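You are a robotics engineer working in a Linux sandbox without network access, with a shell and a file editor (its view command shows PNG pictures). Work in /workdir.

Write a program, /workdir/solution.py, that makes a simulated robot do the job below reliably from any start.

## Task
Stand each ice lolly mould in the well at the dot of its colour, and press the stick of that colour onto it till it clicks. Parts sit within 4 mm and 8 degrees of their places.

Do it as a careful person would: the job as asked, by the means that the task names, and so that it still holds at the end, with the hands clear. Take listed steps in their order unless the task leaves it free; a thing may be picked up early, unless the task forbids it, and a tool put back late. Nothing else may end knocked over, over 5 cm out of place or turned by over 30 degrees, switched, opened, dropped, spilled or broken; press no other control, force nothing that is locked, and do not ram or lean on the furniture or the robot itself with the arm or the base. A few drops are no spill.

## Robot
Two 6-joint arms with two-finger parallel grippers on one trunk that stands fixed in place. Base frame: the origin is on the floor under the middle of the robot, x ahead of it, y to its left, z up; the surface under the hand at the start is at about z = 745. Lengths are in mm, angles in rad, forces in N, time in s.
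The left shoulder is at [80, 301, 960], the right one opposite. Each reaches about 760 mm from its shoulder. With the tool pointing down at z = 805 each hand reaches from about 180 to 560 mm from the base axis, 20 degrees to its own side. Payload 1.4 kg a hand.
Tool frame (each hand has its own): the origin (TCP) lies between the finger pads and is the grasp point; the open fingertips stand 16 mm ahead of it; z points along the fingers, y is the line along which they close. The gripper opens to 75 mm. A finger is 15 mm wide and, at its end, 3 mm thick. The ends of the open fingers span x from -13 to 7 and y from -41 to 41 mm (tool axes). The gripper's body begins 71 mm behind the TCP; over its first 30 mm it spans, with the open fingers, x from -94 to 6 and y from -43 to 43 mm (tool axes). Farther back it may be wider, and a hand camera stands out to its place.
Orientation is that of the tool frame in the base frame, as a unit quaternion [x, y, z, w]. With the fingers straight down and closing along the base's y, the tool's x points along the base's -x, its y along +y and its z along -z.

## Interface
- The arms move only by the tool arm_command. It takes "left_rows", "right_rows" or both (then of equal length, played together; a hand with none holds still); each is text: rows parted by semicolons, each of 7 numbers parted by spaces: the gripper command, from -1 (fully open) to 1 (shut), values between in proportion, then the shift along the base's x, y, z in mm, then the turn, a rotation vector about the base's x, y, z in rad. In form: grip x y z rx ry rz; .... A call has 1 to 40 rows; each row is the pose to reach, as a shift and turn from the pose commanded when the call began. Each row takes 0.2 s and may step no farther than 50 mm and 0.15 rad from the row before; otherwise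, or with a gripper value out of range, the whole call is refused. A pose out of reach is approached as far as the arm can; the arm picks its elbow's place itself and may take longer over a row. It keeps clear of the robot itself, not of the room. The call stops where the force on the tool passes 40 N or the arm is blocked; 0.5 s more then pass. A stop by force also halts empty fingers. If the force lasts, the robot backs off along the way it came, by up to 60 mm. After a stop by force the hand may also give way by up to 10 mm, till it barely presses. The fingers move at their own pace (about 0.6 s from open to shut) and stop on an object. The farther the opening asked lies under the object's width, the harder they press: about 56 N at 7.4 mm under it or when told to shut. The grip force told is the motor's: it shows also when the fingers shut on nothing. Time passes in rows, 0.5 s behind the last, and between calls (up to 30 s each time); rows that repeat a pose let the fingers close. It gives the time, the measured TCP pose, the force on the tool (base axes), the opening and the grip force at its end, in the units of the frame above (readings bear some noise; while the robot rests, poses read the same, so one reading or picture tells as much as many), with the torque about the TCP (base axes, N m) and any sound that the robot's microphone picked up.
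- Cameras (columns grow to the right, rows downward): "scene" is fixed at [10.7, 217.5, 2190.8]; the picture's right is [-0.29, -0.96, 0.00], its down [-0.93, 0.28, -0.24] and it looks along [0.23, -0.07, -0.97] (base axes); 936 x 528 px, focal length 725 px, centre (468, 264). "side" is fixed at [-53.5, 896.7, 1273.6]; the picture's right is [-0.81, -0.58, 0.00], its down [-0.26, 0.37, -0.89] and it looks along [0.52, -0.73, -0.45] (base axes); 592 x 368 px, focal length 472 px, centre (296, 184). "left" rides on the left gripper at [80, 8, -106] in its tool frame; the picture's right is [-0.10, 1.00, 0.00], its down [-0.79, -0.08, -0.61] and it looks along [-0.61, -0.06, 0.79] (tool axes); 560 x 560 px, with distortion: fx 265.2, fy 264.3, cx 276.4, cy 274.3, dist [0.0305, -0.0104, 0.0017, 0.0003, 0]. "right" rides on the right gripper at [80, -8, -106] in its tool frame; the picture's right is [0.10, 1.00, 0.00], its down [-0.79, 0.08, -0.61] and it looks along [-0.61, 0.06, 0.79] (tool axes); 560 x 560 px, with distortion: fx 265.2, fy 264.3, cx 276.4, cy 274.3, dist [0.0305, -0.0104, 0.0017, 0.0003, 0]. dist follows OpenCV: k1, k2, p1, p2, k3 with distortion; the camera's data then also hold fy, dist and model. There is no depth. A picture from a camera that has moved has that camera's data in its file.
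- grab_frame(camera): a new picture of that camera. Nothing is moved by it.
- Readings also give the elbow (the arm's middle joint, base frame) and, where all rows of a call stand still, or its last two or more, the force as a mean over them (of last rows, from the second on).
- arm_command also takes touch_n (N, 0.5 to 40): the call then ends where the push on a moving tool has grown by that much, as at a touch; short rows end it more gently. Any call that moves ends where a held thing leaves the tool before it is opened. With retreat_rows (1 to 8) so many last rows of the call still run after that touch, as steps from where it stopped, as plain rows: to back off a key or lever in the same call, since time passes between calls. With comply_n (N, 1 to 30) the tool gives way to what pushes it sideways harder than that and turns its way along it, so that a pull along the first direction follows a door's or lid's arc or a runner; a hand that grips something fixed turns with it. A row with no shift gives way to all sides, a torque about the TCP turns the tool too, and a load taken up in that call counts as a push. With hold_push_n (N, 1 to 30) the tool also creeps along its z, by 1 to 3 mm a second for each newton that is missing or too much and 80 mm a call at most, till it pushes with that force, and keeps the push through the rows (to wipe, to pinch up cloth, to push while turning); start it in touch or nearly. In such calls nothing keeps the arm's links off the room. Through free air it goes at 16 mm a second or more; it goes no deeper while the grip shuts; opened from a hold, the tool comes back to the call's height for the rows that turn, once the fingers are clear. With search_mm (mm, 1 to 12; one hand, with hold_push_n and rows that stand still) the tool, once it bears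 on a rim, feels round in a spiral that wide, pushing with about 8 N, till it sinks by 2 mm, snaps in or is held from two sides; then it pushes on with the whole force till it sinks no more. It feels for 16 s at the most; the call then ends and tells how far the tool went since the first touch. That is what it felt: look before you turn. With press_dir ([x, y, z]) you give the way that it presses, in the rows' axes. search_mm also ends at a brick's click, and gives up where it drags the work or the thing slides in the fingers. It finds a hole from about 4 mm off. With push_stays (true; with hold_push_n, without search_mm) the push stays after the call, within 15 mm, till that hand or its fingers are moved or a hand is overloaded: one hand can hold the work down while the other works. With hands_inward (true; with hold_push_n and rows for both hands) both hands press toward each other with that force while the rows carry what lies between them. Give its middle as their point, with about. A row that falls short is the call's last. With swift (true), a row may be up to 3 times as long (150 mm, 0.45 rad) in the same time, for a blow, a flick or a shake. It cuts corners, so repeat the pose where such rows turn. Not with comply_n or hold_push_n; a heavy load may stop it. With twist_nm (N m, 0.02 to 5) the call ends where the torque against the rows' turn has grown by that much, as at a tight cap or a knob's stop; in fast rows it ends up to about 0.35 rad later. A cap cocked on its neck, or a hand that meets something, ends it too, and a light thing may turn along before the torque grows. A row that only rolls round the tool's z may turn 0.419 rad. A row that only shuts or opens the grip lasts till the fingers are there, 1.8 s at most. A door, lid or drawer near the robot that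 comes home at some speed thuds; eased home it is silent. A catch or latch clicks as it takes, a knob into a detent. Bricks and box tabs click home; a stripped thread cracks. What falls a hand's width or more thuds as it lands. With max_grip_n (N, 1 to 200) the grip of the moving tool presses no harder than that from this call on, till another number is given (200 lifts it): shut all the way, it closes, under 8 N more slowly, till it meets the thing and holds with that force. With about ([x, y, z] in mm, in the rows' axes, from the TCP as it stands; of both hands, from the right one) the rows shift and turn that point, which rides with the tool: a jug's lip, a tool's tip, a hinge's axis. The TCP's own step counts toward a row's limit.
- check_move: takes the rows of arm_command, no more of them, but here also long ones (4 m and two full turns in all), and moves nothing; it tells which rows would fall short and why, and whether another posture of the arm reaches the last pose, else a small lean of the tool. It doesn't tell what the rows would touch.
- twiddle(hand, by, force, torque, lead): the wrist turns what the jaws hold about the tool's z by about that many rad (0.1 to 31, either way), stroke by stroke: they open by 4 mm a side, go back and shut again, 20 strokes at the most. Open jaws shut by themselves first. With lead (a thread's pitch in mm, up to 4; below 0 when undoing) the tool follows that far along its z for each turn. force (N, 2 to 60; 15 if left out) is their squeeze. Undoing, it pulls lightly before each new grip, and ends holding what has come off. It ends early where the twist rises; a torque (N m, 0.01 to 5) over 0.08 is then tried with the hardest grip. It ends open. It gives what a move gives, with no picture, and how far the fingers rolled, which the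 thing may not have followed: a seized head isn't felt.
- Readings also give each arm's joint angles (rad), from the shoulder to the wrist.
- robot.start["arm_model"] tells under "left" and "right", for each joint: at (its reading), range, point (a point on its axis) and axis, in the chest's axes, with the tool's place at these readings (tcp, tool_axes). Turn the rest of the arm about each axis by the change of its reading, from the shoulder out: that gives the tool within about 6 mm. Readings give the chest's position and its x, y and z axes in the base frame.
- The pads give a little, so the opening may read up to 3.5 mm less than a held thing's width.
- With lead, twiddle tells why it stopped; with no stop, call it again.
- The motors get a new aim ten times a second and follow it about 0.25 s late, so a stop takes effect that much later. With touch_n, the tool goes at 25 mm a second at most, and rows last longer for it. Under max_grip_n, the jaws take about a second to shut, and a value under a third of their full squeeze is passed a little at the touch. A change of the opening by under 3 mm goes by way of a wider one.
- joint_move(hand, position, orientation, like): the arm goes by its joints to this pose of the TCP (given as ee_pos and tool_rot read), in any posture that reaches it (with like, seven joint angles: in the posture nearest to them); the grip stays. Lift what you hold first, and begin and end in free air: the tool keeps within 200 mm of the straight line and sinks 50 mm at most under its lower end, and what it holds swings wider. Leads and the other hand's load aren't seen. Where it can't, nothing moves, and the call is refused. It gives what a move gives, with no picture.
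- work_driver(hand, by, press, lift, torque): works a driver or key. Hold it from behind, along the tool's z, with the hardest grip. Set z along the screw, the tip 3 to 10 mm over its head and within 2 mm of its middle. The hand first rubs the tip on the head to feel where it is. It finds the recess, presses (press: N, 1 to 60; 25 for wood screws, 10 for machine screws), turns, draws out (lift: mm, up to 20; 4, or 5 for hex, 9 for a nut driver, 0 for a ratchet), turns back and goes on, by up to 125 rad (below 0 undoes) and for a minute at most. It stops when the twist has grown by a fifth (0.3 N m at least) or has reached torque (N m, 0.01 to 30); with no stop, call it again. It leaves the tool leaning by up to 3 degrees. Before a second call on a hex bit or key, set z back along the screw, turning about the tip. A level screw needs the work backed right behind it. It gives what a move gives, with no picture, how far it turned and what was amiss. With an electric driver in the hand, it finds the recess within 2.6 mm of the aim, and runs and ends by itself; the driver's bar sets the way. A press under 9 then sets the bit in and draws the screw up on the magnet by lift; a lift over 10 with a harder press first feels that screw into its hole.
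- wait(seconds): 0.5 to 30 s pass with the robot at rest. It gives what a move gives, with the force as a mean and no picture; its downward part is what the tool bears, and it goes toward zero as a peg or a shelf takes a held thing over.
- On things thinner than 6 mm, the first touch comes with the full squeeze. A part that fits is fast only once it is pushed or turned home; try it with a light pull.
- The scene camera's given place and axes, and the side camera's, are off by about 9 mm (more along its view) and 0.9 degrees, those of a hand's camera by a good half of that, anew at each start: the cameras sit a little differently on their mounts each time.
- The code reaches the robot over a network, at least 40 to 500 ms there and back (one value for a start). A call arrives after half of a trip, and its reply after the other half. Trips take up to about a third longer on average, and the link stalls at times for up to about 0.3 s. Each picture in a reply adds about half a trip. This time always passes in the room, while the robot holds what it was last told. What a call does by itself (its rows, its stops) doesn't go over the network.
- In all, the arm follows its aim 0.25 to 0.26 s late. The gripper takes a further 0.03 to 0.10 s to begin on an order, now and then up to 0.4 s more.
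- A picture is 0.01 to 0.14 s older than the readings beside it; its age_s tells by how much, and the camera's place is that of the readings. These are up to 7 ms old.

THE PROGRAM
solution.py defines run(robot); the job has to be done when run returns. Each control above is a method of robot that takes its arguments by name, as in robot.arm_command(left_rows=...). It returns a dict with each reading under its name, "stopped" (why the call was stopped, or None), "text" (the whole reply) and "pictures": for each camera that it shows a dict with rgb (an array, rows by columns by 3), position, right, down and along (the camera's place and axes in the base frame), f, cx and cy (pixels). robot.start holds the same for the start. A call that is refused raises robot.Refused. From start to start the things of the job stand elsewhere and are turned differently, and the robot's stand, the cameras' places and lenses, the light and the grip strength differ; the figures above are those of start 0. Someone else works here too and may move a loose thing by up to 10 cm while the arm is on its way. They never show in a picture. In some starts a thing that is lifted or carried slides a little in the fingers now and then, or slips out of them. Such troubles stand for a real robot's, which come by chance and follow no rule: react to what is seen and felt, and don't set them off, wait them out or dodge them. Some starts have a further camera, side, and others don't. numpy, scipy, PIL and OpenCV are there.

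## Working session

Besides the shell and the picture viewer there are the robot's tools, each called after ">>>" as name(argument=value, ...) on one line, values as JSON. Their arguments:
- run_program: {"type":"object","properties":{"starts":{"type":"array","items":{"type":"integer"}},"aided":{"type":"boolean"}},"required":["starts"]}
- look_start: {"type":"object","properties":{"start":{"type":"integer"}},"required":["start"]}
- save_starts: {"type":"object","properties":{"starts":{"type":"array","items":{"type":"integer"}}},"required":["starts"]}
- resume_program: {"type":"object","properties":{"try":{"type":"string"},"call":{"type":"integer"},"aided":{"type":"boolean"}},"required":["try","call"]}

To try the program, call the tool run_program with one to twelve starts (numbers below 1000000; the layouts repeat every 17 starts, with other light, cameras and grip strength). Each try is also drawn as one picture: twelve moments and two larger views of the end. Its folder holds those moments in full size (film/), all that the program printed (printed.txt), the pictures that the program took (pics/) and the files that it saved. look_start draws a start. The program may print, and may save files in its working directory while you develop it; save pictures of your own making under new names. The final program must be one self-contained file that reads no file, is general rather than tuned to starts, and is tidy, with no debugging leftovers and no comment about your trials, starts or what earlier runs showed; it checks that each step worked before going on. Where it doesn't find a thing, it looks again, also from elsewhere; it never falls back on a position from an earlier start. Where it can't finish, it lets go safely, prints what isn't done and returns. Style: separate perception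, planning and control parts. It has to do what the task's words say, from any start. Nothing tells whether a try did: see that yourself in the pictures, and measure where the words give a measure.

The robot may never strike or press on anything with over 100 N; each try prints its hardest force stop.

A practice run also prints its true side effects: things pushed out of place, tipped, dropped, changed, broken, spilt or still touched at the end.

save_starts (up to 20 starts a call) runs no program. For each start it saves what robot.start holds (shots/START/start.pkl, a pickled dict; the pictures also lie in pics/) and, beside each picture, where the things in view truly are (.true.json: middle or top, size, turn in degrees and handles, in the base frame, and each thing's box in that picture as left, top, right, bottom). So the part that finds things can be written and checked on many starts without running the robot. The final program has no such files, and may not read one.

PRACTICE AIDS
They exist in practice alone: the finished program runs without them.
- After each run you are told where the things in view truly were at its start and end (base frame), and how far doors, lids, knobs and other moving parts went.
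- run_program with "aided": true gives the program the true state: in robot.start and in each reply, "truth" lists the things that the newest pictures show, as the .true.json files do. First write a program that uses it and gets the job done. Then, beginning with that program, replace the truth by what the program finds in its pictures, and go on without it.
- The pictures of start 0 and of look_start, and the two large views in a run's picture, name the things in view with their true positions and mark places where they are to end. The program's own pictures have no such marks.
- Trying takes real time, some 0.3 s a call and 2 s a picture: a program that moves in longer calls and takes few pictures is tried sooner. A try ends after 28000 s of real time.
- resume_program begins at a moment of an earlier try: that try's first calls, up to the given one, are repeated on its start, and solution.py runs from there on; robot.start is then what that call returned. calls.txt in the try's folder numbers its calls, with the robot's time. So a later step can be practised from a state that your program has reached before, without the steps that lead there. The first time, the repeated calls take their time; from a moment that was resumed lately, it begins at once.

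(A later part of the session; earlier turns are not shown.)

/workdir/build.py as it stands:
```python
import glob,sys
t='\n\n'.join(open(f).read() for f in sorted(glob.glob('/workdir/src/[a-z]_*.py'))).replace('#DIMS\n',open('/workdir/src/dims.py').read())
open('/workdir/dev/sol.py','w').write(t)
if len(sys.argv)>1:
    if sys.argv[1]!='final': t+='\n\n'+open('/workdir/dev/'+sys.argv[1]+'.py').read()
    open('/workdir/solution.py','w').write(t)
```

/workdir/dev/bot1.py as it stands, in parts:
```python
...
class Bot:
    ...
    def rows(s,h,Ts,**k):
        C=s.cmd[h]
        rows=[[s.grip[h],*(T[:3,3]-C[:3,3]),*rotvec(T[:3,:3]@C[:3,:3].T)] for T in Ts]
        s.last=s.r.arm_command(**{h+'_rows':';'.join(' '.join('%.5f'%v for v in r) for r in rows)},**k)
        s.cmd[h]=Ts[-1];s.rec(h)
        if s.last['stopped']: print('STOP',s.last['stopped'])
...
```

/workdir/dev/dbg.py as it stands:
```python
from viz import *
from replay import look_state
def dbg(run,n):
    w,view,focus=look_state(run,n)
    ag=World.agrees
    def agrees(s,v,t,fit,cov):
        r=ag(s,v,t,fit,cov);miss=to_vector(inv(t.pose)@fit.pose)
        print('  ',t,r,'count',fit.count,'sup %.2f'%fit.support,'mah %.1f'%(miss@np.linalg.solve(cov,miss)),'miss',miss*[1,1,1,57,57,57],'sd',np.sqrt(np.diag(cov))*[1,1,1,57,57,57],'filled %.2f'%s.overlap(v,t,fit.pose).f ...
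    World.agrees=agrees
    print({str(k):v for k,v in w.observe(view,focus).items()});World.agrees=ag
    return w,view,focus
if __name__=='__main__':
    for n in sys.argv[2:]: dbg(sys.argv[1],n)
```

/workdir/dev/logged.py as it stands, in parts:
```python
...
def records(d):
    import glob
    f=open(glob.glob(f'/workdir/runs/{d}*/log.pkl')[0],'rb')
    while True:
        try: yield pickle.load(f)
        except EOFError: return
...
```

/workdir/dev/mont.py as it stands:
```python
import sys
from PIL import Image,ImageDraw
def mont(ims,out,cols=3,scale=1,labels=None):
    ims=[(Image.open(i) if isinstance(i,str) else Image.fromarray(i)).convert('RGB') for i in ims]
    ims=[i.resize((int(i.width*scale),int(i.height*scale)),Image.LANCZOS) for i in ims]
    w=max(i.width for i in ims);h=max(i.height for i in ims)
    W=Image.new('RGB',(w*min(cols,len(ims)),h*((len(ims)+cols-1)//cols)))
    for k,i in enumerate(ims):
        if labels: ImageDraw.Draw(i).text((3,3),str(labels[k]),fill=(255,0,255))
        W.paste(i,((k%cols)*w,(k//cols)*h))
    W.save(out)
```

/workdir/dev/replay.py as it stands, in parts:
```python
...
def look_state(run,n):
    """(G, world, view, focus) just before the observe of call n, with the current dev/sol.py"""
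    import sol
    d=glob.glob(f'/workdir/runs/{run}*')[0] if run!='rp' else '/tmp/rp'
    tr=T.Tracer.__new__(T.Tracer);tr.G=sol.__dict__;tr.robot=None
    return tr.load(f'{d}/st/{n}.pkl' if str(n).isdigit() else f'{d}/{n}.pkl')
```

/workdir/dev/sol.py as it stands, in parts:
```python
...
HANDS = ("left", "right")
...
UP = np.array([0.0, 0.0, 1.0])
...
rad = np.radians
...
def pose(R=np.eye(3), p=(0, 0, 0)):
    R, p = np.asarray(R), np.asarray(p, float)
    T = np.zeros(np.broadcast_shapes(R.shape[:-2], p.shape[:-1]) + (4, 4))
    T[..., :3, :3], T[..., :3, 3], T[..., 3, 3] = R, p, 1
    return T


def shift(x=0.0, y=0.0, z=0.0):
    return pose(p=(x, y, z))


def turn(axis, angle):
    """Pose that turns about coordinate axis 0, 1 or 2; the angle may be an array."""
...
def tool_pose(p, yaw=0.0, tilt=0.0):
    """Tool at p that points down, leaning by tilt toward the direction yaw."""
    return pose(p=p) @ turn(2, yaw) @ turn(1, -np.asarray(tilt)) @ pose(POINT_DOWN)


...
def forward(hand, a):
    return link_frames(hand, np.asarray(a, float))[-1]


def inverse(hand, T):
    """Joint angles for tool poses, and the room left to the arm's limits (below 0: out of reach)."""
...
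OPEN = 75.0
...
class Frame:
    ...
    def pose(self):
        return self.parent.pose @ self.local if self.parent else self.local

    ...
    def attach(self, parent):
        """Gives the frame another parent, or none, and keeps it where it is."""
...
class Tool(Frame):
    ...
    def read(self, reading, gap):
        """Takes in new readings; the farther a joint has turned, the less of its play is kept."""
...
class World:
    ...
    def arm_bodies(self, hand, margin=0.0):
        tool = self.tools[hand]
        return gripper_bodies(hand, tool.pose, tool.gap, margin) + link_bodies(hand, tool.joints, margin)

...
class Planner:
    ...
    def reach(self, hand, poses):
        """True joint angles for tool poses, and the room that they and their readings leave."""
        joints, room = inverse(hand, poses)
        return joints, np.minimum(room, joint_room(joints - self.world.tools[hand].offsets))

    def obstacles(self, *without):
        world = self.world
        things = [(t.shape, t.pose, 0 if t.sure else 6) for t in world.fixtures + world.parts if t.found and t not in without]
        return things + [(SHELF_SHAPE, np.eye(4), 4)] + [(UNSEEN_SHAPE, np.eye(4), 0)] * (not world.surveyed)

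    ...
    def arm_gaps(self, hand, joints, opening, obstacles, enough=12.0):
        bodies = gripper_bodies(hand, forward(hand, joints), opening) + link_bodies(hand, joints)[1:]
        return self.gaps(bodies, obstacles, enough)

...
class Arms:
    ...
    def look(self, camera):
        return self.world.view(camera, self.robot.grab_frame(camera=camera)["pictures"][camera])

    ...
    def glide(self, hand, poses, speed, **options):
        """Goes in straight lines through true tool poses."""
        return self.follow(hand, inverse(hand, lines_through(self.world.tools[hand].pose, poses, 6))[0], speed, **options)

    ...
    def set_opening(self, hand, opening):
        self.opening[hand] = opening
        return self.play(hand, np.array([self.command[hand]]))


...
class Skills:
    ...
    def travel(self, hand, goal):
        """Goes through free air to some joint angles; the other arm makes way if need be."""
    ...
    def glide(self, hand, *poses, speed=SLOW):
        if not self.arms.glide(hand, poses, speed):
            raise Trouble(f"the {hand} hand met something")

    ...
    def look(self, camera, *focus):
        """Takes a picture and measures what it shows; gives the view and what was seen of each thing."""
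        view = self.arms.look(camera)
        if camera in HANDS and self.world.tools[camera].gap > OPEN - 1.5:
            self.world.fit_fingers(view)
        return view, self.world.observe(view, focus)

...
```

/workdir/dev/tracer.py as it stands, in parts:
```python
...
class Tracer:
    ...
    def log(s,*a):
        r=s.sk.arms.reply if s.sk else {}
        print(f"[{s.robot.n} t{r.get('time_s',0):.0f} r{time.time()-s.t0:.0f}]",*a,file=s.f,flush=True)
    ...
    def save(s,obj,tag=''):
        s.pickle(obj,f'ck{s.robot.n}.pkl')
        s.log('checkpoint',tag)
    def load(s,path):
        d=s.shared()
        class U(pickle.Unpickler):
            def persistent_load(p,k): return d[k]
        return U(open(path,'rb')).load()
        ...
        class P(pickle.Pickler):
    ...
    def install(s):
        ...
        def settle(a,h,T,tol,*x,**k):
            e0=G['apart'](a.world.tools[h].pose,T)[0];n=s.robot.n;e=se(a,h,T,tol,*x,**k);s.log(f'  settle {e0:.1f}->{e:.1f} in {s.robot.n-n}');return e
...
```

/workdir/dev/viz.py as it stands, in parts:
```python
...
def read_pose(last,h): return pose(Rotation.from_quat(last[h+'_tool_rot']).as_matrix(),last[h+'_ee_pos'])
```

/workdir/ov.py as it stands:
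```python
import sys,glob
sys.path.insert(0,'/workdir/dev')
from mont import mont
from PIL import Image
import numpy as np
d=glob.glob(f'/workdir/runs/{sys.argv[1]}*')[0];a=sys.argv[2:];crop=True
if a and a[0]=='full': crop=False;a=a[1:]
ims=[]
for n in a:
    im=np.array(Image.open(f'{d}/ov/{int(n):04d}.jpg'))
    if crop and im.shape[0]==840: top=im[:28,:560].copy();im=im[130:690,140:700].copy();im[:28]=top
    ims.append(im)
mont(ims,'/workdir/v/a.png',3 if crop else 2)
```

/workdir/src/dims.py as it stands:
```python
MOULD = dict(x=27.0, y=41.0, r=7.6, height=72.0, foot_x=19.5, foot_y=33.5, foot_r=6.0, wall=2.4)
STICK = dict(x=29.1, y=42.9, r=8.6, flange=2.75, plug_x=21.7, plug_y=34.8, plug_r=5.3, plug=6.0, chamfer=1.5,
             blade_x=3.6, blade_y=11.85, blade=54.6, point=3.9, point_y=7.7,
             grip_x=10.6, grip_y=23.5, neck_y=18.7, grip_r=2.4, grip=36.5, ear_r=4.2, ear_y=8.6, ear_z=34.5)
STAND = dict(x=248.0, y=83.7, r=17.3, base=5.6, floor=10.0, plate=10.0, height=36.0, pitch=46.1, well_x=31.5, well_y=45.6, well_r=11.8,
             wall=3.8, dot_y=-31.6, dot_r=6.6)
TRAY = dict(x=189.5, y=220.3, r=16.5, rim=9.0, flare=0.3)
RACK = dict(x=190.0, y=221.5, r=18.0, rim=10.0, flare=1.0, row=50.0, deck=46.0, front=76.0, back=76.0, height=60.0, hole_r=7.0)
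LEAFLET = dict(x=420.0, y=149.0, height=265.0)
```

>>> resume_program(try="011_start0", call=75, aided=true)

```text
start 0: the program ran to its end; ended at 202 s after 34 calls; force stops 0; side effects: lolly stick blue is still touched; picture: runs/013_start0/film.png
truly, at the start (base frame, mm): white lolly stand middle [525.0, 227.0, 763.0], turned -82.0 degrees; red lolly mould middle [561.0, 514.0, 785.0], turned -86.0 degrees; orange lolly mould middle [354.0, 552.0, 781.0], turned -132.0 degrees; yellow lolly mould middle [561.0, 456.0, 785.0], turned -88.0 degrees; green lolly mould middle [379.0, 318.0, 781.0], turned -61.0 degrees; blue lolly mould middle [337.0, 403.0, 781.0], turned 46.0 degrees; red lolly stick middle [436.0, 26.0, 766.0], turned -74.0 degrees; orange lolly stick middle [568.0, -48.0, 802.0], turned -90.0 degrees; yellow lolly stick middle [429.0, -72.0, 773.0], turned 84.0 degrees; green lolly stick middle [336.0, -22.0, 762.0], turned 79.0 degrees; blue lolly stick middle [568.0, 2.0, 802.0], turned -90.0 degrees; teal tray middle [511.0, 485.0, 751.0], turned -90.0 degrees
truly, at the end (base frame, mm): white lolly stand middle [527.0, 226.0, 764.0], turned -81.0 degrees; red lolly mould middle [561.0, 514.0, 785.0], turned -86.0 degrees; orange lolly mould middle [521.0, 271.0, 792.0], turned 100.0 degrees; yellow lolly mould middle [561.0, 456.0, 785.0], turned -88.0 degrees; green lolly mould middle [379.0, 318.0, 781.0], turned -61.0 degrees; blue lolly mould middle [543.0, 135.0, 793.0], turned 101.0 degrees; red lolly stick middle [435.0, 26.0, 766.0], turned -74.0 degrees; orange lolly stick middle [567.0, -47.0, 802.0], turned -90.0 degrees; yellow lolly stick middle [428.0, -72.0, 773.0], turned 84.0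 degrees; green lolly stick middle [336.0, -22.0, 762.0], turned 79.0 degrees; blue lolly stick middle [551.0, 135.0, 823.0], turned -78.0 degrees; grey tray middle [517.0, -22.0, 775.0], turned -90.0 degrees; ice lolly leaflet middle [747.0, 212.0, 878.0], turned -89.0 degrees; teal tray middle [511.0, 485.0, 751.0], turned -90.0 degrees
time_s: 201.9
left_ee_pos: [542.7, 130.8, 857.4]
left_tool_rot: [-0.11, 0.899, 0.026, 0.422]
left_ft_force: [-10.6, 1.8, 16.8]
left_torque: [0.07, 0.52, 0.0]
left_finger_gap: 11.2
left_grip_force: 55.5
left_joint angles: [0.447, 0.56, 0.0, 1.803, 0.01, 2.039, 0.497]
left_elbow: [205.5, 230.3, 1182.9]
right_ee_pos: [188.2, -546.0, 1011.0]
right_tool_rot: [0.505, 0.851, -0.093, 0.111]
right_ft_force: [-0.5, 0.3, -0.1]
right_torque: [-0.01, -0.02, 0.01]
right_finger_gap: 75.2
right_grip_force: 0.0
right_joint angles: [-1.061, -0.07, 0.0, 1.761, 1.166, 1.62, 0.003]
right_elbow: [60.2, -300.8, 1221.9]
left joints allow a turn about the tool's z of: [2.618, -1.571]
chest position: [-0.7, 0.1, 960.0]
chest axes: [[1.0, 0.0, 0.0006], [0.0, 1.0, 0.0], [-0.0006, 0.0, 1.0]] dict_keys(['stopped', 'text', 'time_s', 'left_ee_pos', 'left_tool_rot', 'left_ft_force', 'left_torque', 'left_finger_gap', 'left_grip_force', 'left_joint angles', 'left_elbow', 'right_ee_pos', 'right_tool_rot', 'right_ft_force', 'right_torque', 'right_finger_gap', 'right_grip_force', 'right_joint angles', 'right_elbow', "left joints allow a turn about the tool's z of", 'chest position', 'chest axes', 'truth', 'pictures'])
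```

```bash
cd /workdir && cat runs/013*/trace.txt | cut -c1-260
```

```text
[75 t152 r0] pick blue stick left 0 0 -0.7071067811865476
[77 t157 r4]   look left blue stick:True 1.5mm 0.6d | lost: []
[79 t160 r7]   look left blue stick:True 1.5mm 0.2d | lost: []
[80 t163 r9]   settle 0.6->0.7 in 0
[83 t167 r15]   look left blue stick:True 1.6mm 0.9d | lost: []
[83 t167 r15]     lifted z [557.8   7.3 901.8] F [-0.5, 0.6, -1.7] gap 11.0 55.9
[83 t167 r15] checkpoint lifted
[85 t170 r20]   look left blue stick:True 0.4mm 0.1d; blue mould:True 0.3mm 0.1d | lost: []
[87 t173 r26]   look left blue stick:True 0.2mm 0.1d; blue mould:True 0.4mm 0.1d | lost: []
[89 t176 r31]   look left blue stick:None 0.0mm 0.0d; blue mould:True 0.5mm 0.1d | lost: []
[94 t184 r43]   settle 4.5->1.9 in 5
[95 t184 r45]   look left blue stick:None 0.0mm 0.0d; blue mould:True 1.3mm 0.1d | lost: []
[95 t184 r45] checkpoint above
[96 t186 r47]     z5 [-0.3 -1.5 84.7] z [529.1 137.2 864.5] F [-3.0, 0.4, 5.6] gap 10.9 56.2
[96 t186 r47] _elbow: [60.2, -300.8, 1221.9] / left joints allow a turn about the tool's z of: [2.618, -1.571] / chest position: [-0.4, 0.1, 960.0] / chest axes: [[1.0, 0.0, 0.0002], [0.0, 1.0, 0.0], [-0.0002, 0.0, 1.0]]
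[97 t186 r49]     true blue lolly mould [539.0, 135.0, 791.0] 101.0 0
[97 t186 r49]     true blue lolly stick [538.0, 135.0, 831.0] -79.0 1
[98 t188 r52]     z0 [-1.3 -1.4 82.8] z [529.  136.2 862.5] F [-2.6, 0.5, 6.6] gap 10.9 55.6
[98 t188 r52] _elbow: [60.2, -300.8, 1221.9] / left joints allow a turn about the tool's z of: [2.618, -1.571] / chest position: [-0.4, 0.1, 960.0] / chest axes: [[1.0, 0.0, 0.0002], [0.0, 1.0, 0.0], [-0.0002, 0.0, 1.0]]
[99 t188 r53]     true blue lolly mould [539.0, 135.0, 791.0] 101.0 0
[99 t188 r53]     true blue lolly stick [539.0, 135.0, 830.0] -79.0 0
[100 t191 r56]     z-5 [-0.1 -2.6 81.2] z [529.8 137.7 860.9] F [-2.6, 0.3, 6.7] gap 10.9 55.8
[100 t191 r56] _elbow: [60.2, -300.8, 1221.9] / left joints allow a turn about the tool's z of: [2.618, -1.571] / chest position: [-0.4, 0.1, 960.0] / chest axes: [[1.0, 0.0, 0.0002], [0.0, 1.0, 0.0], [-0.0002, 0.0, 1.0]]
[101 t191 r57]     true blue lolly mould [539.0, 135.0, 791.0] 101.0 0
[101 t191 r57]     true blue lolly stick [540.0, 135.0, 828.0] -79.0 0
[102 t193 r61]     z-12 [-3.7 -6.2 76.4] z [533.4 135.  856. ] F [-2.6, -0.7, 5.9] gap 10.9 56.3
[102 t193 r61] _elbow: [60.2, -300.8, 1221.9] / left joints allow a turn about the tool's z of: [2.618, -1.571] / chest position: [-0.3, 0.1, 960.0] / chest axes: [[1.0, 0.0, 0.0002], [0.0, 1.0, 0.0], [-0.0002, 0.0, 1.0]]
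[103 t193 r62]     true blue lolly mould [539.0, 135.0, 792.0] 101.0 4
[103 t193 r62]     true blue lolly stick [545.0, 134.0, 824.0] -78.0 1
[104 t196 r65]     z-20 [ -3.  -10.9  75.9] z [537.6 136.6 855.4] F [-4.6, 0.7, 9.5] gap 10.9 55.6
[104 t196 r65] _elbow: [60.2, -300.8, 1221.9] / left joints allow a turn about the tool's z of: [2.618, -1.571] / chest position: [-0.4, 0.1, 960.0] / chest axes: [[1.0, 0.0, 0.0003], [0.0, 1.0, 0.0], [-0.0003, 0.0, 1.0]]
[105 t196 r67]     true blue lolly mould [541.0, 135.0, 793.0] 101.0 5
[105 t196 r67]     true blue lolly stick [549.0, 135.0, 824.0] -78.0 3
[106 t198 r70]     z-30 [ -3.6 -10.2  74.7] z [536.8 135.8 854.1] F [-6.2, 0.9, 12.1] gap 10.9 56.1
[106 t198 r70] _elbow: [60.2, -300.8, 1221.9] / left joints allow a turn about the tool's z of: [2.618, -1.571] / chest position: [-0.5, 0.1, 960.0] / chest axes: [[1.0, 0.0, 0.0004], [0.0, 1.0, 0.0], [-0.0004, 0.0, 1.0]]
[107 t198 r72]     true blue lolly mould [542.0, 135.0, 792.0] 101.0 5
[107 t198 r72]     true blue lolly stick [549.0, 135.0, 824.0] -78.0 3
[108 t202 r76]     z-45 [ -3.5 -12.4  73.5] z [538.6 136.1 852.8] F [-10.6, 1.8, 16.8] gap 11.2 55.5
[108 t202 r76] _elbow: [60.2, -300.8, 1221.9] / left joints allow a turn about the tool's z of: [2.618, -1.571] / chest position: [-0.7, 0.1, 960.0] / chest axes: [[1.0, 0.0, 0.0006], [0.0, 1.0, 0.0], [-0.0006, 0.0, 1.0]]
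[109 t202 r78]     true blue lolly mould [543.0, 135.0, 793.0] 101.0 6
[109 t202 r78]     true blue lolly stick [551.0, 135.0, 823.0] -78.0 3
```

```bash
cd /workdir && python3 ov.py 013 83 87 89 95; python3 - <<'E'
import sys
sys.path.insert(0,'/workdir/dev')
from logged import *
for i,(n,k,r) in enumerate(records('013')):
    if n=='arm_command' and i>8: print(i+75,r['left_ft_force'],r['left_torque'],r['left_ee_pos'],r['stopped'],set(r)-{'stopped','text'}-{x for x in r if x.startswith(('left','right','chest'))})
E
cd dev; python3 dbg.py 013 89 95 | grep stick
```

```text
84 [0.7, -1.1, 0.2] [0.04, 0.02, -0.01] [532.7, 134.2, 952.9] None {'truth', 'pictures', 'time_s'}
86 [0.9, 0.9, 0.8] [0.0, 0.02, -0.03] [530.7, 131.2, 922.5] None {'truth', 'pictures', 'time_s'}
88 [-1.0, 0.2, 1.4] [0.0, 0.03, 0.0] [531.4, 129.6, 871.3] None {'truth', 'pictures', 'time_s'}
90 [-2.5, 0.5, 1.5] [0.0, 0.08, 0.04] [532.5, 131.3, 871.0] None {'truth', 'pictures', 'time_s'}
91 [-1.8, 1.0, 2.6] [0.01, 0.03, 0.0] [532.4, 132.0, 870.5] None {'truth', 'pictures', 'time_s'}
92 [-2.3, 0.0, 3.1] [0.06, 0.18, 0.0] [532.5, 131.9, 870.1] None {'truth', 'pictures', 'time_s'}
93 [-3.5, 0.9, 4.4] [0.03, 0.19, -0.03] [532.3, 131.5, 870.0] None {'truth', 'pictures', 'time_s'}
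94 [-2.9, 1.1, 5.2] [-0.01, 0.18, -0.02] [532.1, 130.8, 869.8] None {'truth', 'pictures', 'time_s'}
96 [-3.0, 0.4, 5.6] [0.02, 0.23, -0.04] [533.3, 131.7, 868.6] None {'truth', 'pictures', 'time_s'}
98 [-2.6, 0.5, 6.6] [0.06, 0.2, -0.02] [533.2, 130.7, 866.7] None {'truth', 'pictures', 'time_s'}
100 [-2.6, 0.3, 6.7] [0.06, 0.19, 0.04] [534.0, 132.2, 865.1] None {'truth', 'pictures', 'time_s'}
102 [-2.6, -0.7, 5.9] [0.06, 0.05, -0.07] [537.6, 129.5, 860.4] None {'truth', 'pictures', 'time_s'}
104 [-4.6, 0.7, 9.5] [0.13, 0.13, -0.02] [541.7, 131.2, 859.9] None {'truth', 'pictures', 'time_s'}
106 [-6.2, 0.9, 12.1] [0.11, 0.23, -0.01] [540.9, 130.4, 858.7] None {'truth', 'pictures', 'time_s'}
108 [-10.6, 1.8, 16.8] [0.07, 0.52, 0.0] [542.7, 130.8, 857.4] None {'truth', 'pictures', 'time_s'}
   blue stick False count 94 sup 0.33 mah 1.0 miss [ 0.1 -0.3 -0.3  0.1 -0.1  0.3] sd [0.4 0.7 0.4 0.5 0.4 0.6] filled 0.91 exp 0.75
   blue stick True count 58 sup 0.47 mah 11.1 miss [ -1.7 -10.8  -6.9   5.6   5.1  -2.1] sd [4.  4.1 4.  8.  8.  8. ] filled 0.98 exp 0.75
{'stand': True, 'tray': None, 'rack': True, 'leaflet': True, 'red mould': None, 'orange mould': True, 'yellow mould': None, 'green mould': None, 'red stick': None, 'orange stick': None, 'yellow stick': None, 'green stick': None, 'blue stick': None, 'blue mould': True}
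   blue stick False count 94 sup 0.32 mah 0.9 miss [ 0.1 -0.3 -0.3  0.  -0.   0.2] sd [0.4 0.7 0.4 0.5 0.4 0.6] filled 0.91 exp 0.75
   blue stick True count 63 sup 0.47 mah 3.8 miss [-0.  -3.7 -4.5  8.2  2.   6.4] sd [4.  4.1 4.  8.  8.  8. ] filled 0.98 exp 0.75
{'stand': True, 'tray': None, 'rack': True, 'leaflet': True, 'red mould': None, 'orange mould': True, 'yellow mould': None, 'green mould': None, 'red stick': None, 'orange stick': None, 'yellow stick': None, 'green stick': None, 'blue stick': None, 'blue mould': True}
```

View /workdir/v/a.png

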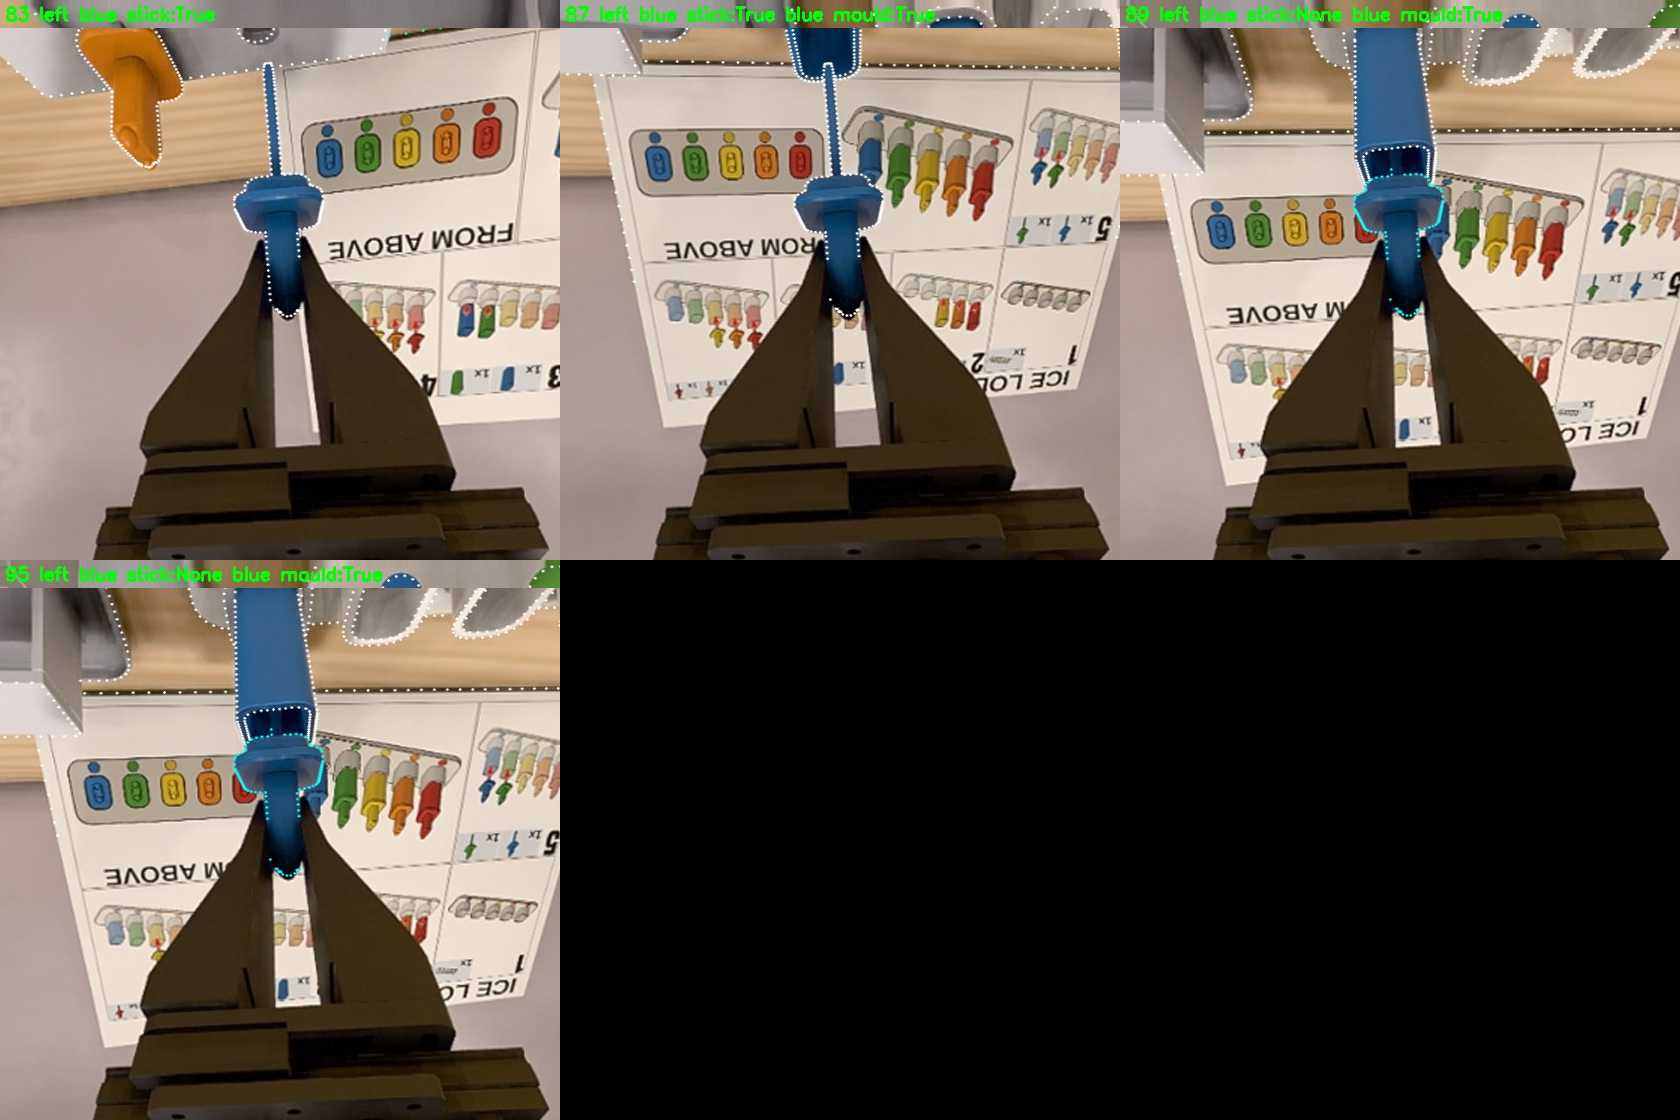

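View /workdir/runs/013_start0/film.png

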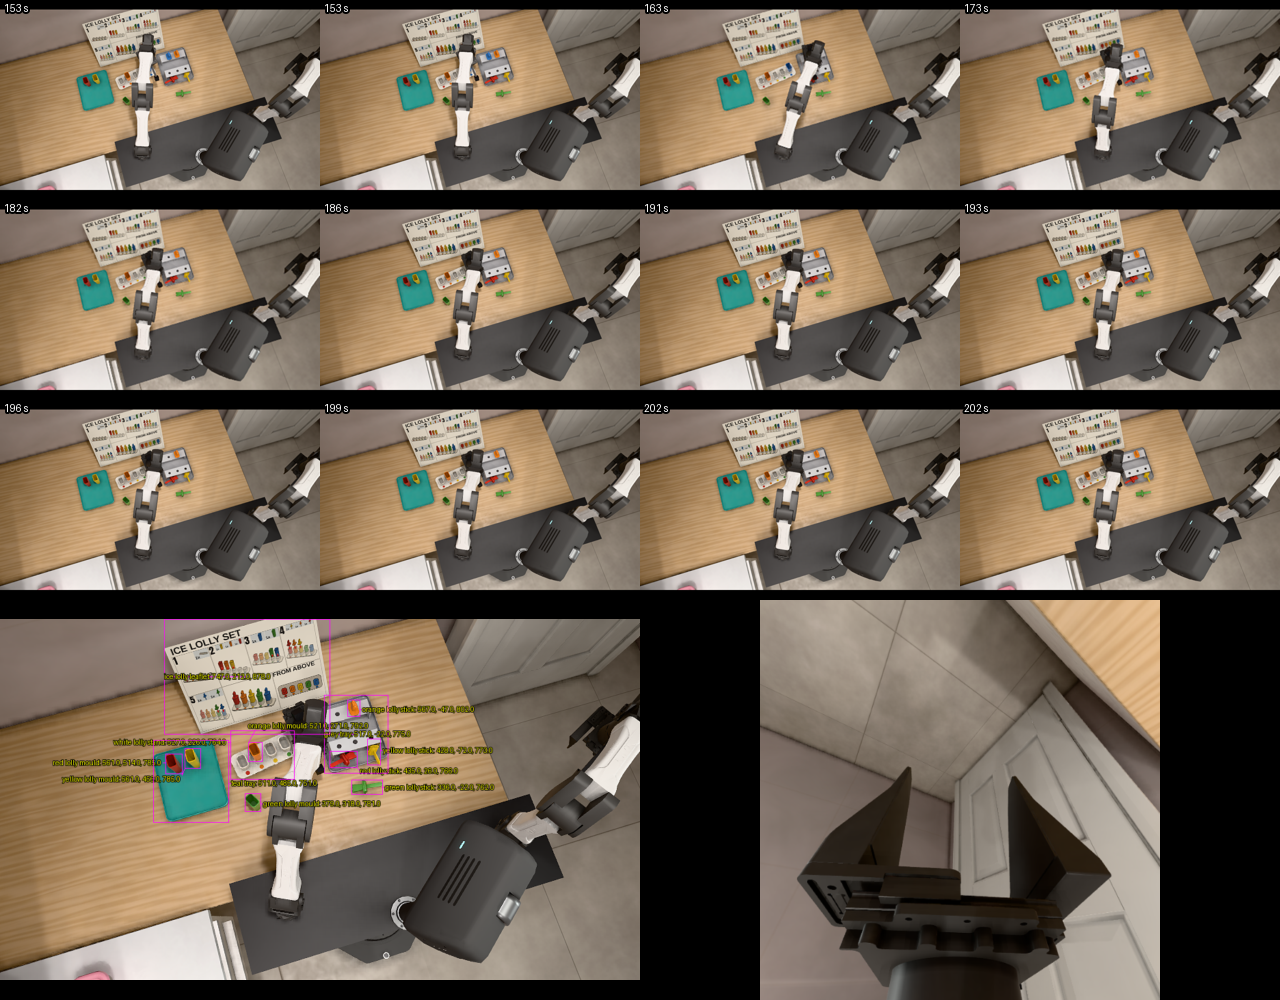

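```bash
cd /workdir/dev && cat > t16.py <<'E'
from viz import *
from logged import *
from replay import look_state
np.set_printoptions(precision=1)
run,ck,n0=sys.argv[1],sys.argv[2],int(sys.argv[3]);lo,hi=int(sys.argv[4]),int(sys.argv[5])
recs=list(records(run))
if n0: sk=look_state(ck,f'ck{n0}');cmd={h:forward(h,sk.arms.command[h]) for h in HANDS}
else: cmd={h:read_pose(recs[0][2],h) for h in HANDS}
last={h:np.zeros(6) for h in HANDS};lc=dict(last)
for i,(n,k,r) in enumerate(recs):
    if n=='arm_command':
        h='left' if 'left_rows' in k else 'right';rows=k[h+'_rows'].split(';');v=np.array(rows[-1].split(),float)
        cmd[h]=pose(Rotation.from_rotvec(v[4:]).as_matrix()@cmd[h][:3,:3],cmd[h][:3,3]+v[1:4]);c=inverse(h,cmd[h])[0];a=inverse(h,read_pose(r,h))[0]
        if lo<=i+n0<=hi: print(i+n0,h[0],len(rows),'dcmd',np.round(1e3*(c-lc[h])).astype(int),'moved',np.round(1e3*(a-last[h])).astype(int),'lag',np.round(1e3*(c-a)).astype(int),'F',r[h+'_ft_force'],r['stopped'] or '')
        last[h]=a;lc[h]=c
E
python3 t16.py 013 011 75 76 110; python3 t16.py 011 011 0 23 72
```

```text
76 l 12 dcmd [ -664   683   -90 -1294   423   497] moved [ -664   669   -98 -1283   419   491] lag [  0  14   8 -11   4   6] F [0.3, -0.6, -0.4] 
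78 l 6 dcmd [  32  106 -103  -25  -16  -21] moved [ 28 108 -88 -22  -6 -13] lag [  4  11  -7 -13  -6  -2] F [-1.3, 1.8, 0.6] 
80 l 7 dcmd [ 16  83 -75 -15  -8 -12] moved [ 16  86 -84  -7  -3  -3] lag [  4   8   2 -21 -10 -11] F [-1.2, 0.2, 1.0] 
81 l 1 dcmd [0 0 0 0 0 0] moved [ 1  0  0 -1 -2 -4] lag [  4   8   2 -20  -9  -6] F [-1.2, 0.4, -0.2] 
82 l 11 dcmd [  -7 -107 -148  244   -4   -4] moved [  -1  -72 -147  228   -8   -7] lag [ -2 -26   1  -4  -5  -4] F [-0.5, 0.6, -1.7] 
84 l 8 dcmd [ 191 -354  405  -18   36   61] moved [ 186 -360  392   -9   24   49] lag [  3 -21  14 -13   8   8] F [0.7, -1.1, 0.2] 
86 l 6 dcmd [ -16   51   92 -120    4    1] moved [  -7   22   93 -116    1    4] lag [ -6   8  14 -17  10   5] F [0.9, 0.9, 0.8] 
88 l 8 dcmd [  -1   73  110 -184    3   -6] moved [  -3   75  103 -178    0   -2] lag [ -5   7  20 -22  13   1] F [-1.0, 0.2, 1.4] 
90 l 3 dcmd [  7  15 -20  -6 -13 -12] moved [ 4  1  1 -5 -1 -6] lag [ -1  20  -1 -24   1  -5] F [-2.5, 0.5, 1.5] 
91 l 3 dcmd [  4   7   1  24 -12  22] moved [ 2  2 -3  6  0  8] lag [  1  26   3  -6 -11   9] F [-1.8, 1.0, 2.6] 
92 l 3 dcmd [ 2  5 -3  6 -9  8] moved [ 1  0  1 -3 -2  0] lag [  2  31  -1   3 -18  17] F [-2.3, 0.0, 3.1] 
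93 l 3 dcmd [-5  5  1 -3 30  9] moved [-5  2 -2  2 14  9] lag [ 2 34  2 -2 -3 17] F [-3.5, 0.9, 4.4] 
94 l 3 dcmd [ -5   4  -2   2  13 -18] moved [-3  3 -5  6  4  0] lag [ 0 35  5 -6  6 -1] F [-2.9, 1.1, 5.2] 
96 l 4 dcmd [  8 -17  36 -53 -21 -15] moved [  2   0  10 -21   0 -13] lag [  6  18  31 -38 -15  -3] F [-3.0, 0.4, 5.6] 
98 l 5 dcmd [ -9   9   8 -17   0  13] moved [ -3   0  14 -24   2   0] lag [  0  27  24 -31 -17  11] F [-2.6, 0.5, 6.6] 
100 l 5 dcmd [  9  10   7 -17   0   0] moved [  3   0  11 -19  -1  -3] lag [  5  36  20 -29 -16  14] F [-2.6, 0.3, 6.7] 
102 l 6 dcmd [ -8  14  10 -23   0   0] moved [ -4  15  10 -45   8   4] lag [  1  35  20  -7 -24  10] F [-2.6, -0.7, 5.9] 
104 l 7 dcmd [  8  16  10 -26   0   0] moved [  5   5   6 -29   5  -2] lag [  4  46  24  -4 -29  12] F [-4.6, 0.7, 9.5] 
106 l 8 dcmd [ -7  21  11 -33   0   0] moved [ -4   0  10 -14   6  -2] lag [  1  67  26 -22 -35  13] F [-6.2, 0.9, 12.1] 
108 l 11 dcmd [  7  34  14 -48   0   0] moved [ -1   5   7 -24   9 -12] lag [ 10  96  33 -46 -45  25] F [-10.6, 1.8, 16.8] 
23 l 15 dcmd [-417  563  -93 -253  262 1627] moved [-410  546  -84 -234  249 1615] lag [ -3  11  -7 -11   9   8] F [-0.7, -0.7, 0.7] 
25 l 6 dcmd [ 37  43  76 -83   6  87] moved [ 31  41  64 -89   9  86] lag [ 3 13  5 -5  6  8] F [-0.3, -0.6, -1.1] 
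27 l 6 dcmd [ 17  36  42 -82  -6 -23] moved [ 17  38  38 -77  -1  -6] lag [  4  11   9 -10   1  -9] F [1.3, 1.0, -0.1] 
28 l 1 dcmd [0 0 0 0 0 0] moved [-1  2 -2  2  1 -6] lag [  4   9  11 -12   0  -3] F [0.6, 1.4, 0.8] 
29 l 10 dcmd [  -7 -128 -150  250    0   -8] moved [  -5 -100 -131  235    0   -6] lag [  2 -19  -7   3   0  -5] F [-0.9, 0.0, -0.3] 
31 l 21 dcmd [ -683   171  -313   -84  -183 -1261] moved [ -676   149  -320   -72  -180 -1257] lag [-5  4 -1 -9 -3 -9] F [-1.6, 0.0, -0.3] 
32 l 5 dcmd [-107   22  -50  -12  -28 -202] moved [-110   16  -40  -16  -24 -201] lag [ -3  10 -12  -5  -7 -10] F [-2.3, 0.4, -0.7] 
34 l 8 dcmd [  15   41  153 -178   -3    1] moved [   8   39  135 -176   -6   -5] lag [ 4 13  7 -7 -5 -3] F [1.5, -1.1, 0.9] 
36 l 3 dcmd [-7  8 -7 -5  5 -7] moved [-4  6  5 -8  2 -4] lag [ 2 15 -5 -3 -2 -7] F [-1.0, 0.3, 0.3] 
37 l 3 dcmd [ -4 -16   5   3  18  24] moved [-1  2 -4  1 10  8] lag [-2 -2  4 -1  6  9] F [0.1, 0.3, -0.3] 
38 l 3 dcmd [  4   2  -4   1 -21 -10] moved [ 2  0  1  0 -7 -1] lag [ 1  0 -1  0 -8  0] F [-1.3, 0.0, -0.5] 
39 l 3 dcmd [ 2  0  1  0 -6 -1] moved [ 0  2 -3  3 -2  0] lag [  2  -2   3  -3 -12  -1] F [-0.3, 0.4, 0.6] 
40 l 3 dcmd [-5  2 -3  3 24 11] moved [-2 -2  4 -4  7  3] lag [-1  1 -4  4  5  8] F [-0.7, 1.0, -0.4] 
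42 l 5 dcmd [  9  30  45 -66 -20  -8] moved [  5  19  33 -53  -7  -2] lag [ 3 12  9 -9 -8  1] F [0.1, 0.4, 0.7] 
43 l 5 dcmd [ -6  17  21 -38   8  -2] moved [ -4  17  23 -40   2  -1] lag [ 1 12  7 -7 -2  0] F [0.1, -0.5, -0.1] 
44 l 3 dcmd [  6   6   7 -12  -8   8] moved [  3   7   4 -12  -2   2] lag [ 4 11  9 -8 -8  6] F [-0.2, -0.1, 1.0] 
45 l 3 dcmd [ -7   6   6 -12   8  -7] moved [-3  2  3 -7  3 -1] lag [  0  16  12 -14  -3   0] F [0.5, 0.5, 5.0] 
46 l 4 dcmd [  7   6   6 -12  -8  -1] moved [ 4  2 -3  3 -3  1] lag [  4  21  21 -29  -8  -2] F [0.2, 0.1, 6.7] 
48 l 1 dcmd [0 0 0 0 0 0] moved [-2 -2  1 -1  3  0] lag [  6  23  20 -28 -10  -1] F [-0.7, 0.6, -0.2] 
49 l 8 dcmd [ -22 -146  -41  159   10   14] moved [ -13 -106  -14  126    0    9] lag [ -4 -16  -8   5   0   4] F [0.5, -0.9, -1.2] 
52 l 14 dcmd [  525  -525   761   -85  -330 -1426] moved [  515  -529   741   -72  -323 -1414] lag [  6 -13  12  -8  -7  -8] F [0.2, -0.9, -0.5] 
54 l 6 dcmd [ -59  109   37 -121   33   52] moved [ -47   86   40 -119   17   33] lag [ -6  10   9 -11   9  11] F [-0.1, -0.5, 0.3] 
56 l 7 dcmd [ -20   68   29 -101    4   24] moved [ -23   68   30 -101    9   29] lag [ -2  11   9 -11   5   6] F [0.1, -0.3, 0.7] 
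57 l 1 dcmd [0 0 0 0 0 0] moved [-1  1  2 -2  0 -1] lag [-2 10  8 -9  5  7] F [-0.3, 0.4, 1.9] 
58 l 10 dcmd [  14 -175 -158  308  -15  -17] moved [   7 -151 -145  297   -3   -1] lag [  5 -14  -6   1  -6  -9] F [-0.7, -1.0, -0.5] 
60 l 19 dcmd [ -718   816 -1298   376   353  1649] moved [ -709   793 -1298   376   339  1634] lag [-4  9 -5  2  8  7] F [-3.2, 0.9, -1.2] 
62 l 8 dcmd [   7    6  210 -212    4   -7] moved [   3    9  202 -207    4   -1] lag [ 0  7  3 -3  8  0] F [1.1, -0.1, -0.8] 
64 l 3 dcmd [  3  -8  -3  -9  -8 -17] moved [  2  -1  -1  -5  -1 -12] lag [ 1  0  1 -7  1 -5] F [1.3, -0.8, 0.6] 
66 l 5 dcmd [  2  21  56 -59  -1  25] moved [  0  12  48 -56   3  12] lag [  3  10  10 -10  -3   8] F [0.9, -0.3, 0.0] 
67 l 5 dcmd [  7  12  27 -38   3  -8] moved [  5   6  31 -43  -3  -1] lag [ 5 15  5 -6  3  0] F [-0.3, -0.4, 0.2] 
68 l 3 dcmd [ -8   4   8 -12  -3   8] moved [ -4   0  12 -15   0   5] lag [ 1 19  1 -4  0  3] F [0.4, -0.9, 0.2] 
69 l 4 dcmd [  8   5  -1 -12   0 -14] moved [ 3  8 -6  2 -3 -5] lag [  5  16   6 -18   3  -6] F [-0.5, -1.2, 2.4] 
70 l 4 dcmd [ -8   5  16 -12   8   7] moved [-3  1  1 -1  0  1] lag [  0  20  22 -29  11   0] F [-0.2, -0.4, 4.1] 
72 l 1 dcmd [0 0 0 0 0 0] moved [ 0 -4  4 -3 -1  0] lag [  0  24  18 -26  12   0] F [0.1, 0.5, -0.1] 
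```

```bash
cd /workdir && cat > dev/w_e3.py <<'E'
import sys
sys.path.insert(0,'/workdir/dev')
from tracer import Tracer
def run(robot):
    tr=Tracer(globals(),robot,95);tr.install();sk=tr.sk=tr.load('/workdir/runs/013_start0/ck95.pkl');w,P,arms=sk.world,sk.planner,sk.arms
    def true(*names):
        T=tr.true()
        for n,t in T.items():
            if any(x in n for x in names): tr.log('    true',n,t['centre'],t['yaw'],t.get('tilt'))
    def state(h,tag): r=arms.reply;tr.log('   ',tag,'z',w.tools[h].pose[:3,3],'F',r[h+'_ft_force'],r[h+'_torque'],'gap',r[h+'_finger_gap'],r[h+'_grip_force'],set(r)-{x for x in r if x.startswith(('left','right','chest'))})
    s=w.sticks['blue'];m=w.moulds['blue'];h='left'
    # other hand watches from the side
    best=None
    for yaw in range(20,80,10):
      for tilt in (50,60,70):
       for roll in (-30,0,30):
        S=tool_pose((0,0,0),rad(yaw),rad(tilt+25))@turn(2,rad(roll));T=pose(p=m.pose[:3,3]+(0,0,72)-190*S[:3,2])@S@turn(1,.5)@shift(-80,0,106)
        a,room=P.reach('right',T)
        if room>.05:
            g=P.arm_gaps('right',a[None],OPEN,P.obstacles()+w.arm_bodies('left'),30.)[0]
            if g>14 and (best is None or tilt+g>best[0]): best=(tilt+g,a)
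    sk.travel('right',best[1]);sk.look('right');true('blue');state(h,'before')
    s.attach(m);arms.set_opening(h,30);state(h,'open');sk.look('right');true('blue')
    sk.glide(h,w.tools[h].pose@shift(z=-40));sk.look('left');true('blue')
    arms.set_opening(h,0);R=tool_pose((0,0,0),rad(-18),rad(25));top=m.pose[:3,3]+(0,0,72+36)
    at=lambda z:pose(p=top+z*UP)@R@shift(0,0,-15)
    sk.glide(h,at(40),at(22));arms.settle(h,at(22),1.5);sk.look('right');tr.save(sk,'ready')
    for z in (10,4,-2,-10,-20,-35):
        arms.glide(h,[at(z)],30);state(h,f'z{z}');sk.look('right');true('blue')
E
python3 build.py w_e3
```

```text
(no output)
```

>>> resume_program(try="013_start0", call=95, aided=true)

```text
start 0: the program crashed; ended at 184 s after 0 calls; force stops 0; side effects: lolly stick blue is still touched; picture: runs/014_start0/film.png
truly, at the start (base frame, mm): white lolly stand middle [525.0, 227.0, 763.0], turned -82.0 degrees; red lolly mould middle [561.0, 514.0, 785.0], turned -86.0 degrees; orange lolly mould middle [354.0, 552.0, 781.0], turned -132.0 degrees; yellow lolly mould middle [561.0, 456.0, 785.0], turned -88.0 degrees; green lolly mould middle [379.0, 318.0, 781.0], turned -61.0 degrees; blue lolly mould middle [337.0, 403.0, 781.0], turned 46.0 degrees; red lolly stick middle [436.0, 26.0, 766.0], turned -74.0 degrees; orange lolly stick middle [568.0, -48.0, 802.0], turned -90.0 degrees; yellow lolly stick middle [429.0, -72.0, 773.0], turned 84.0 degrees; green lolly stick middle [336.0, -22.0, 762.0], turned 79.0 degrees; blue lolly stick middle [568.0, 2.0, 802.0], turned -90.0 degrees; teal tray middle [511.0, 485.0, 751.0], turned -90.0 degrees
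truly, at the end (base frame, mm): white lolly stand middle [525.0, 227.0, 763.0], turned -82.0 degrees; red lolly mould middle [561.0, 514.0, 785.0], turned -86.0 degrees; orange lolly mould middle [518.0, 272.0, 791.0], turned 100.0 degrees; yellow lolly mould middle [561.0, 456.0, 785.0], turned -88.0 degrees; green lolly mould middle [379.0, 318.0, 781.0], turned -61.0 degrees; blue lolly mould middle [539.0, 136.0, 791.0], turned 101.0 degrees; red lolly stick middle [435.0, 26.0, 766.0], turned -74.0 degrees; orange lolly stick middle [567.0, -47.0, 802.0], turned -90.0 degrees; yellow lolly stick middle [428.0, -72.0, 773.0], turned 84.0 degrees; green lolly stick middle [336.0, -22.0, 762.0], turned 79.0 degrees; blue lolly stick middle [538.0, 135.0, 833.0], turned -79.0 degrees; grey tray middle [517.0, -22.0, 775.0], turned -90.0 degrees; ice lolly leaflet middle [747.0, 212.0, 878.0], turned -89.0 degrees; teal tray middle [511.0, 485.0, 751.0], turned -90.0 degrees
Traceback (most recent call last):
  File "solution.py", line 1864, in run
    sk.travel('right',best[1]);sk.look('right');true('blue');state(h,'before')
                      ~~~~^^^
TypeError: 'NoneType' object is not subscriptable
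```

```bash
cd /workdir && cat runs/014*/trace.txt | cut -c1-260; head -3 runs/013*/calls.txt; tail -3 runs/013*/calls.txt
```

```text
1 3.7 s arm_command
2 7.3 s arm_command
3 7.7 s grab_frame
107 198.8 s grab_frame
108 201.9 s arm_command
109 202.2 s grab_frame
```

```bash
cd /workdir && python3 - <<'E'
p='dev/w_e3.py';t=open(p).read()
a=t.index("    best=None");b=t.index("    sk.travel('right'")
t=t[:a]+'''    best=None
    for yaw in range(20,90,8):
      for tilt in (35,45,55,65):
       for roll in (-60,-30,0,30,60):
        for d in (200,260,320):
         S=tool_pose((0,0,0),rad(yaw),rad(tilt))@turn(2,rad(roll));T=pose(p=m.pose[:3,3]+(0,0,72)-d*S[:3,2])@S@turn(1,.2)@shift(-80,0,106)
         a,room=P.reach('right',T)
         if room>.05 and (best is None or tilt-d/6>best[0]):
            g=P.arm_gaps('right',a[None],OPEN,P.obstacles()+w.arm_bodies('left'),30.)[0]
            if g>14: best=(tilt-d/6,a)
'''+t[b:]
open(p,'w').write(t)
E
python3 build.py w_e3
```

```text
(no output)
```

>>> resume_program(try="013_start0", call=95, aided=true)

```text
start 0: the program ran to its end; ended at 233 s after 35 calls; force stops 0; side effects: lolly stick blue is still touched; picture: runs/015_start0/film.png
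truly, at the start (base frame, mm): white lolly stand middle [525.0, 227.0, 763.0], turned -82.0 degrees; red lolly mould middle [561.0, 514.0, 785.0], turned -86.0 degrees; orange lolly mould middle [354.0, 552.0, 781.0], turned -132.0 degrees; yellow lolly mould middle [561.0, 456.0, 785.0], turned -88.0 degrees; green lolly mould middle [379.0, 318.0, 781.0], turned -61.0 degrees; blue lolly mould middle [337.0, 403.0, 781.0], turned 46.0 degrees; red lolly stick middle [436.0, 26.0, 766.0], turned -74.0 degrees; orange lolly stick middle [568.0, -48.0, 802.0], turned -90.0 degrees; yellow lolly stick middle [429.0, -72.0, 773.0], turned 84.0 degrees; green lolly stick middle [336.0, -22.0, 762.0], turned 79.0 degrees; blue lolly stick middle [568.0, 2.0, 802.0], turned -90.0 degrees; teal tray middle [511.0, 485.0, 751.0], turned -90.0 degrees
truly, at the end (base frame, mm): white lolly stand middle [525.0, 227.0, 763.0], turned -82.0 degrees; red lolly mould middle [561.0, 514.0, 785.0], turned -86.0 degrees; orange lolly mould middle [518.0, 272.0, 791.0], turned 100.0 degrees; yellow lolly mould middle [561.0, 456.0, 785.0], turned -88.0 degrees; green lolly mould middle [379.0, 318.0, 781.0], turned -61.0 degrees; blue lolly mould middle [538.0, 137.0, 791.0], turned 98.0 degrees; red lolly stick middle [435.0, 26.0, 766.0], turned -74.0 degrees; orange lolly stick middle [567.0, -47.0, 802.0], turned -90.0 degrees; yellow lolly stick middle [428.0, -72.0, 773.0], turned 84.0 degrees; green lolly stick middle [336.0, -22.0, 762.0], turned 79.0 degrees; blue lolly stick middle [543.0, 140.0, 827.0], turned -84.0 degrees; grey tray middle [517.0, -22.0, 775.0], turned -90.0 degrees; ice lolly leaflet middle [747.0, 212.0, 878.0], turned -89.0 degrees; teal tray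 middle [511.0, 485.0, 751.0], turned -90.0 degrees
```

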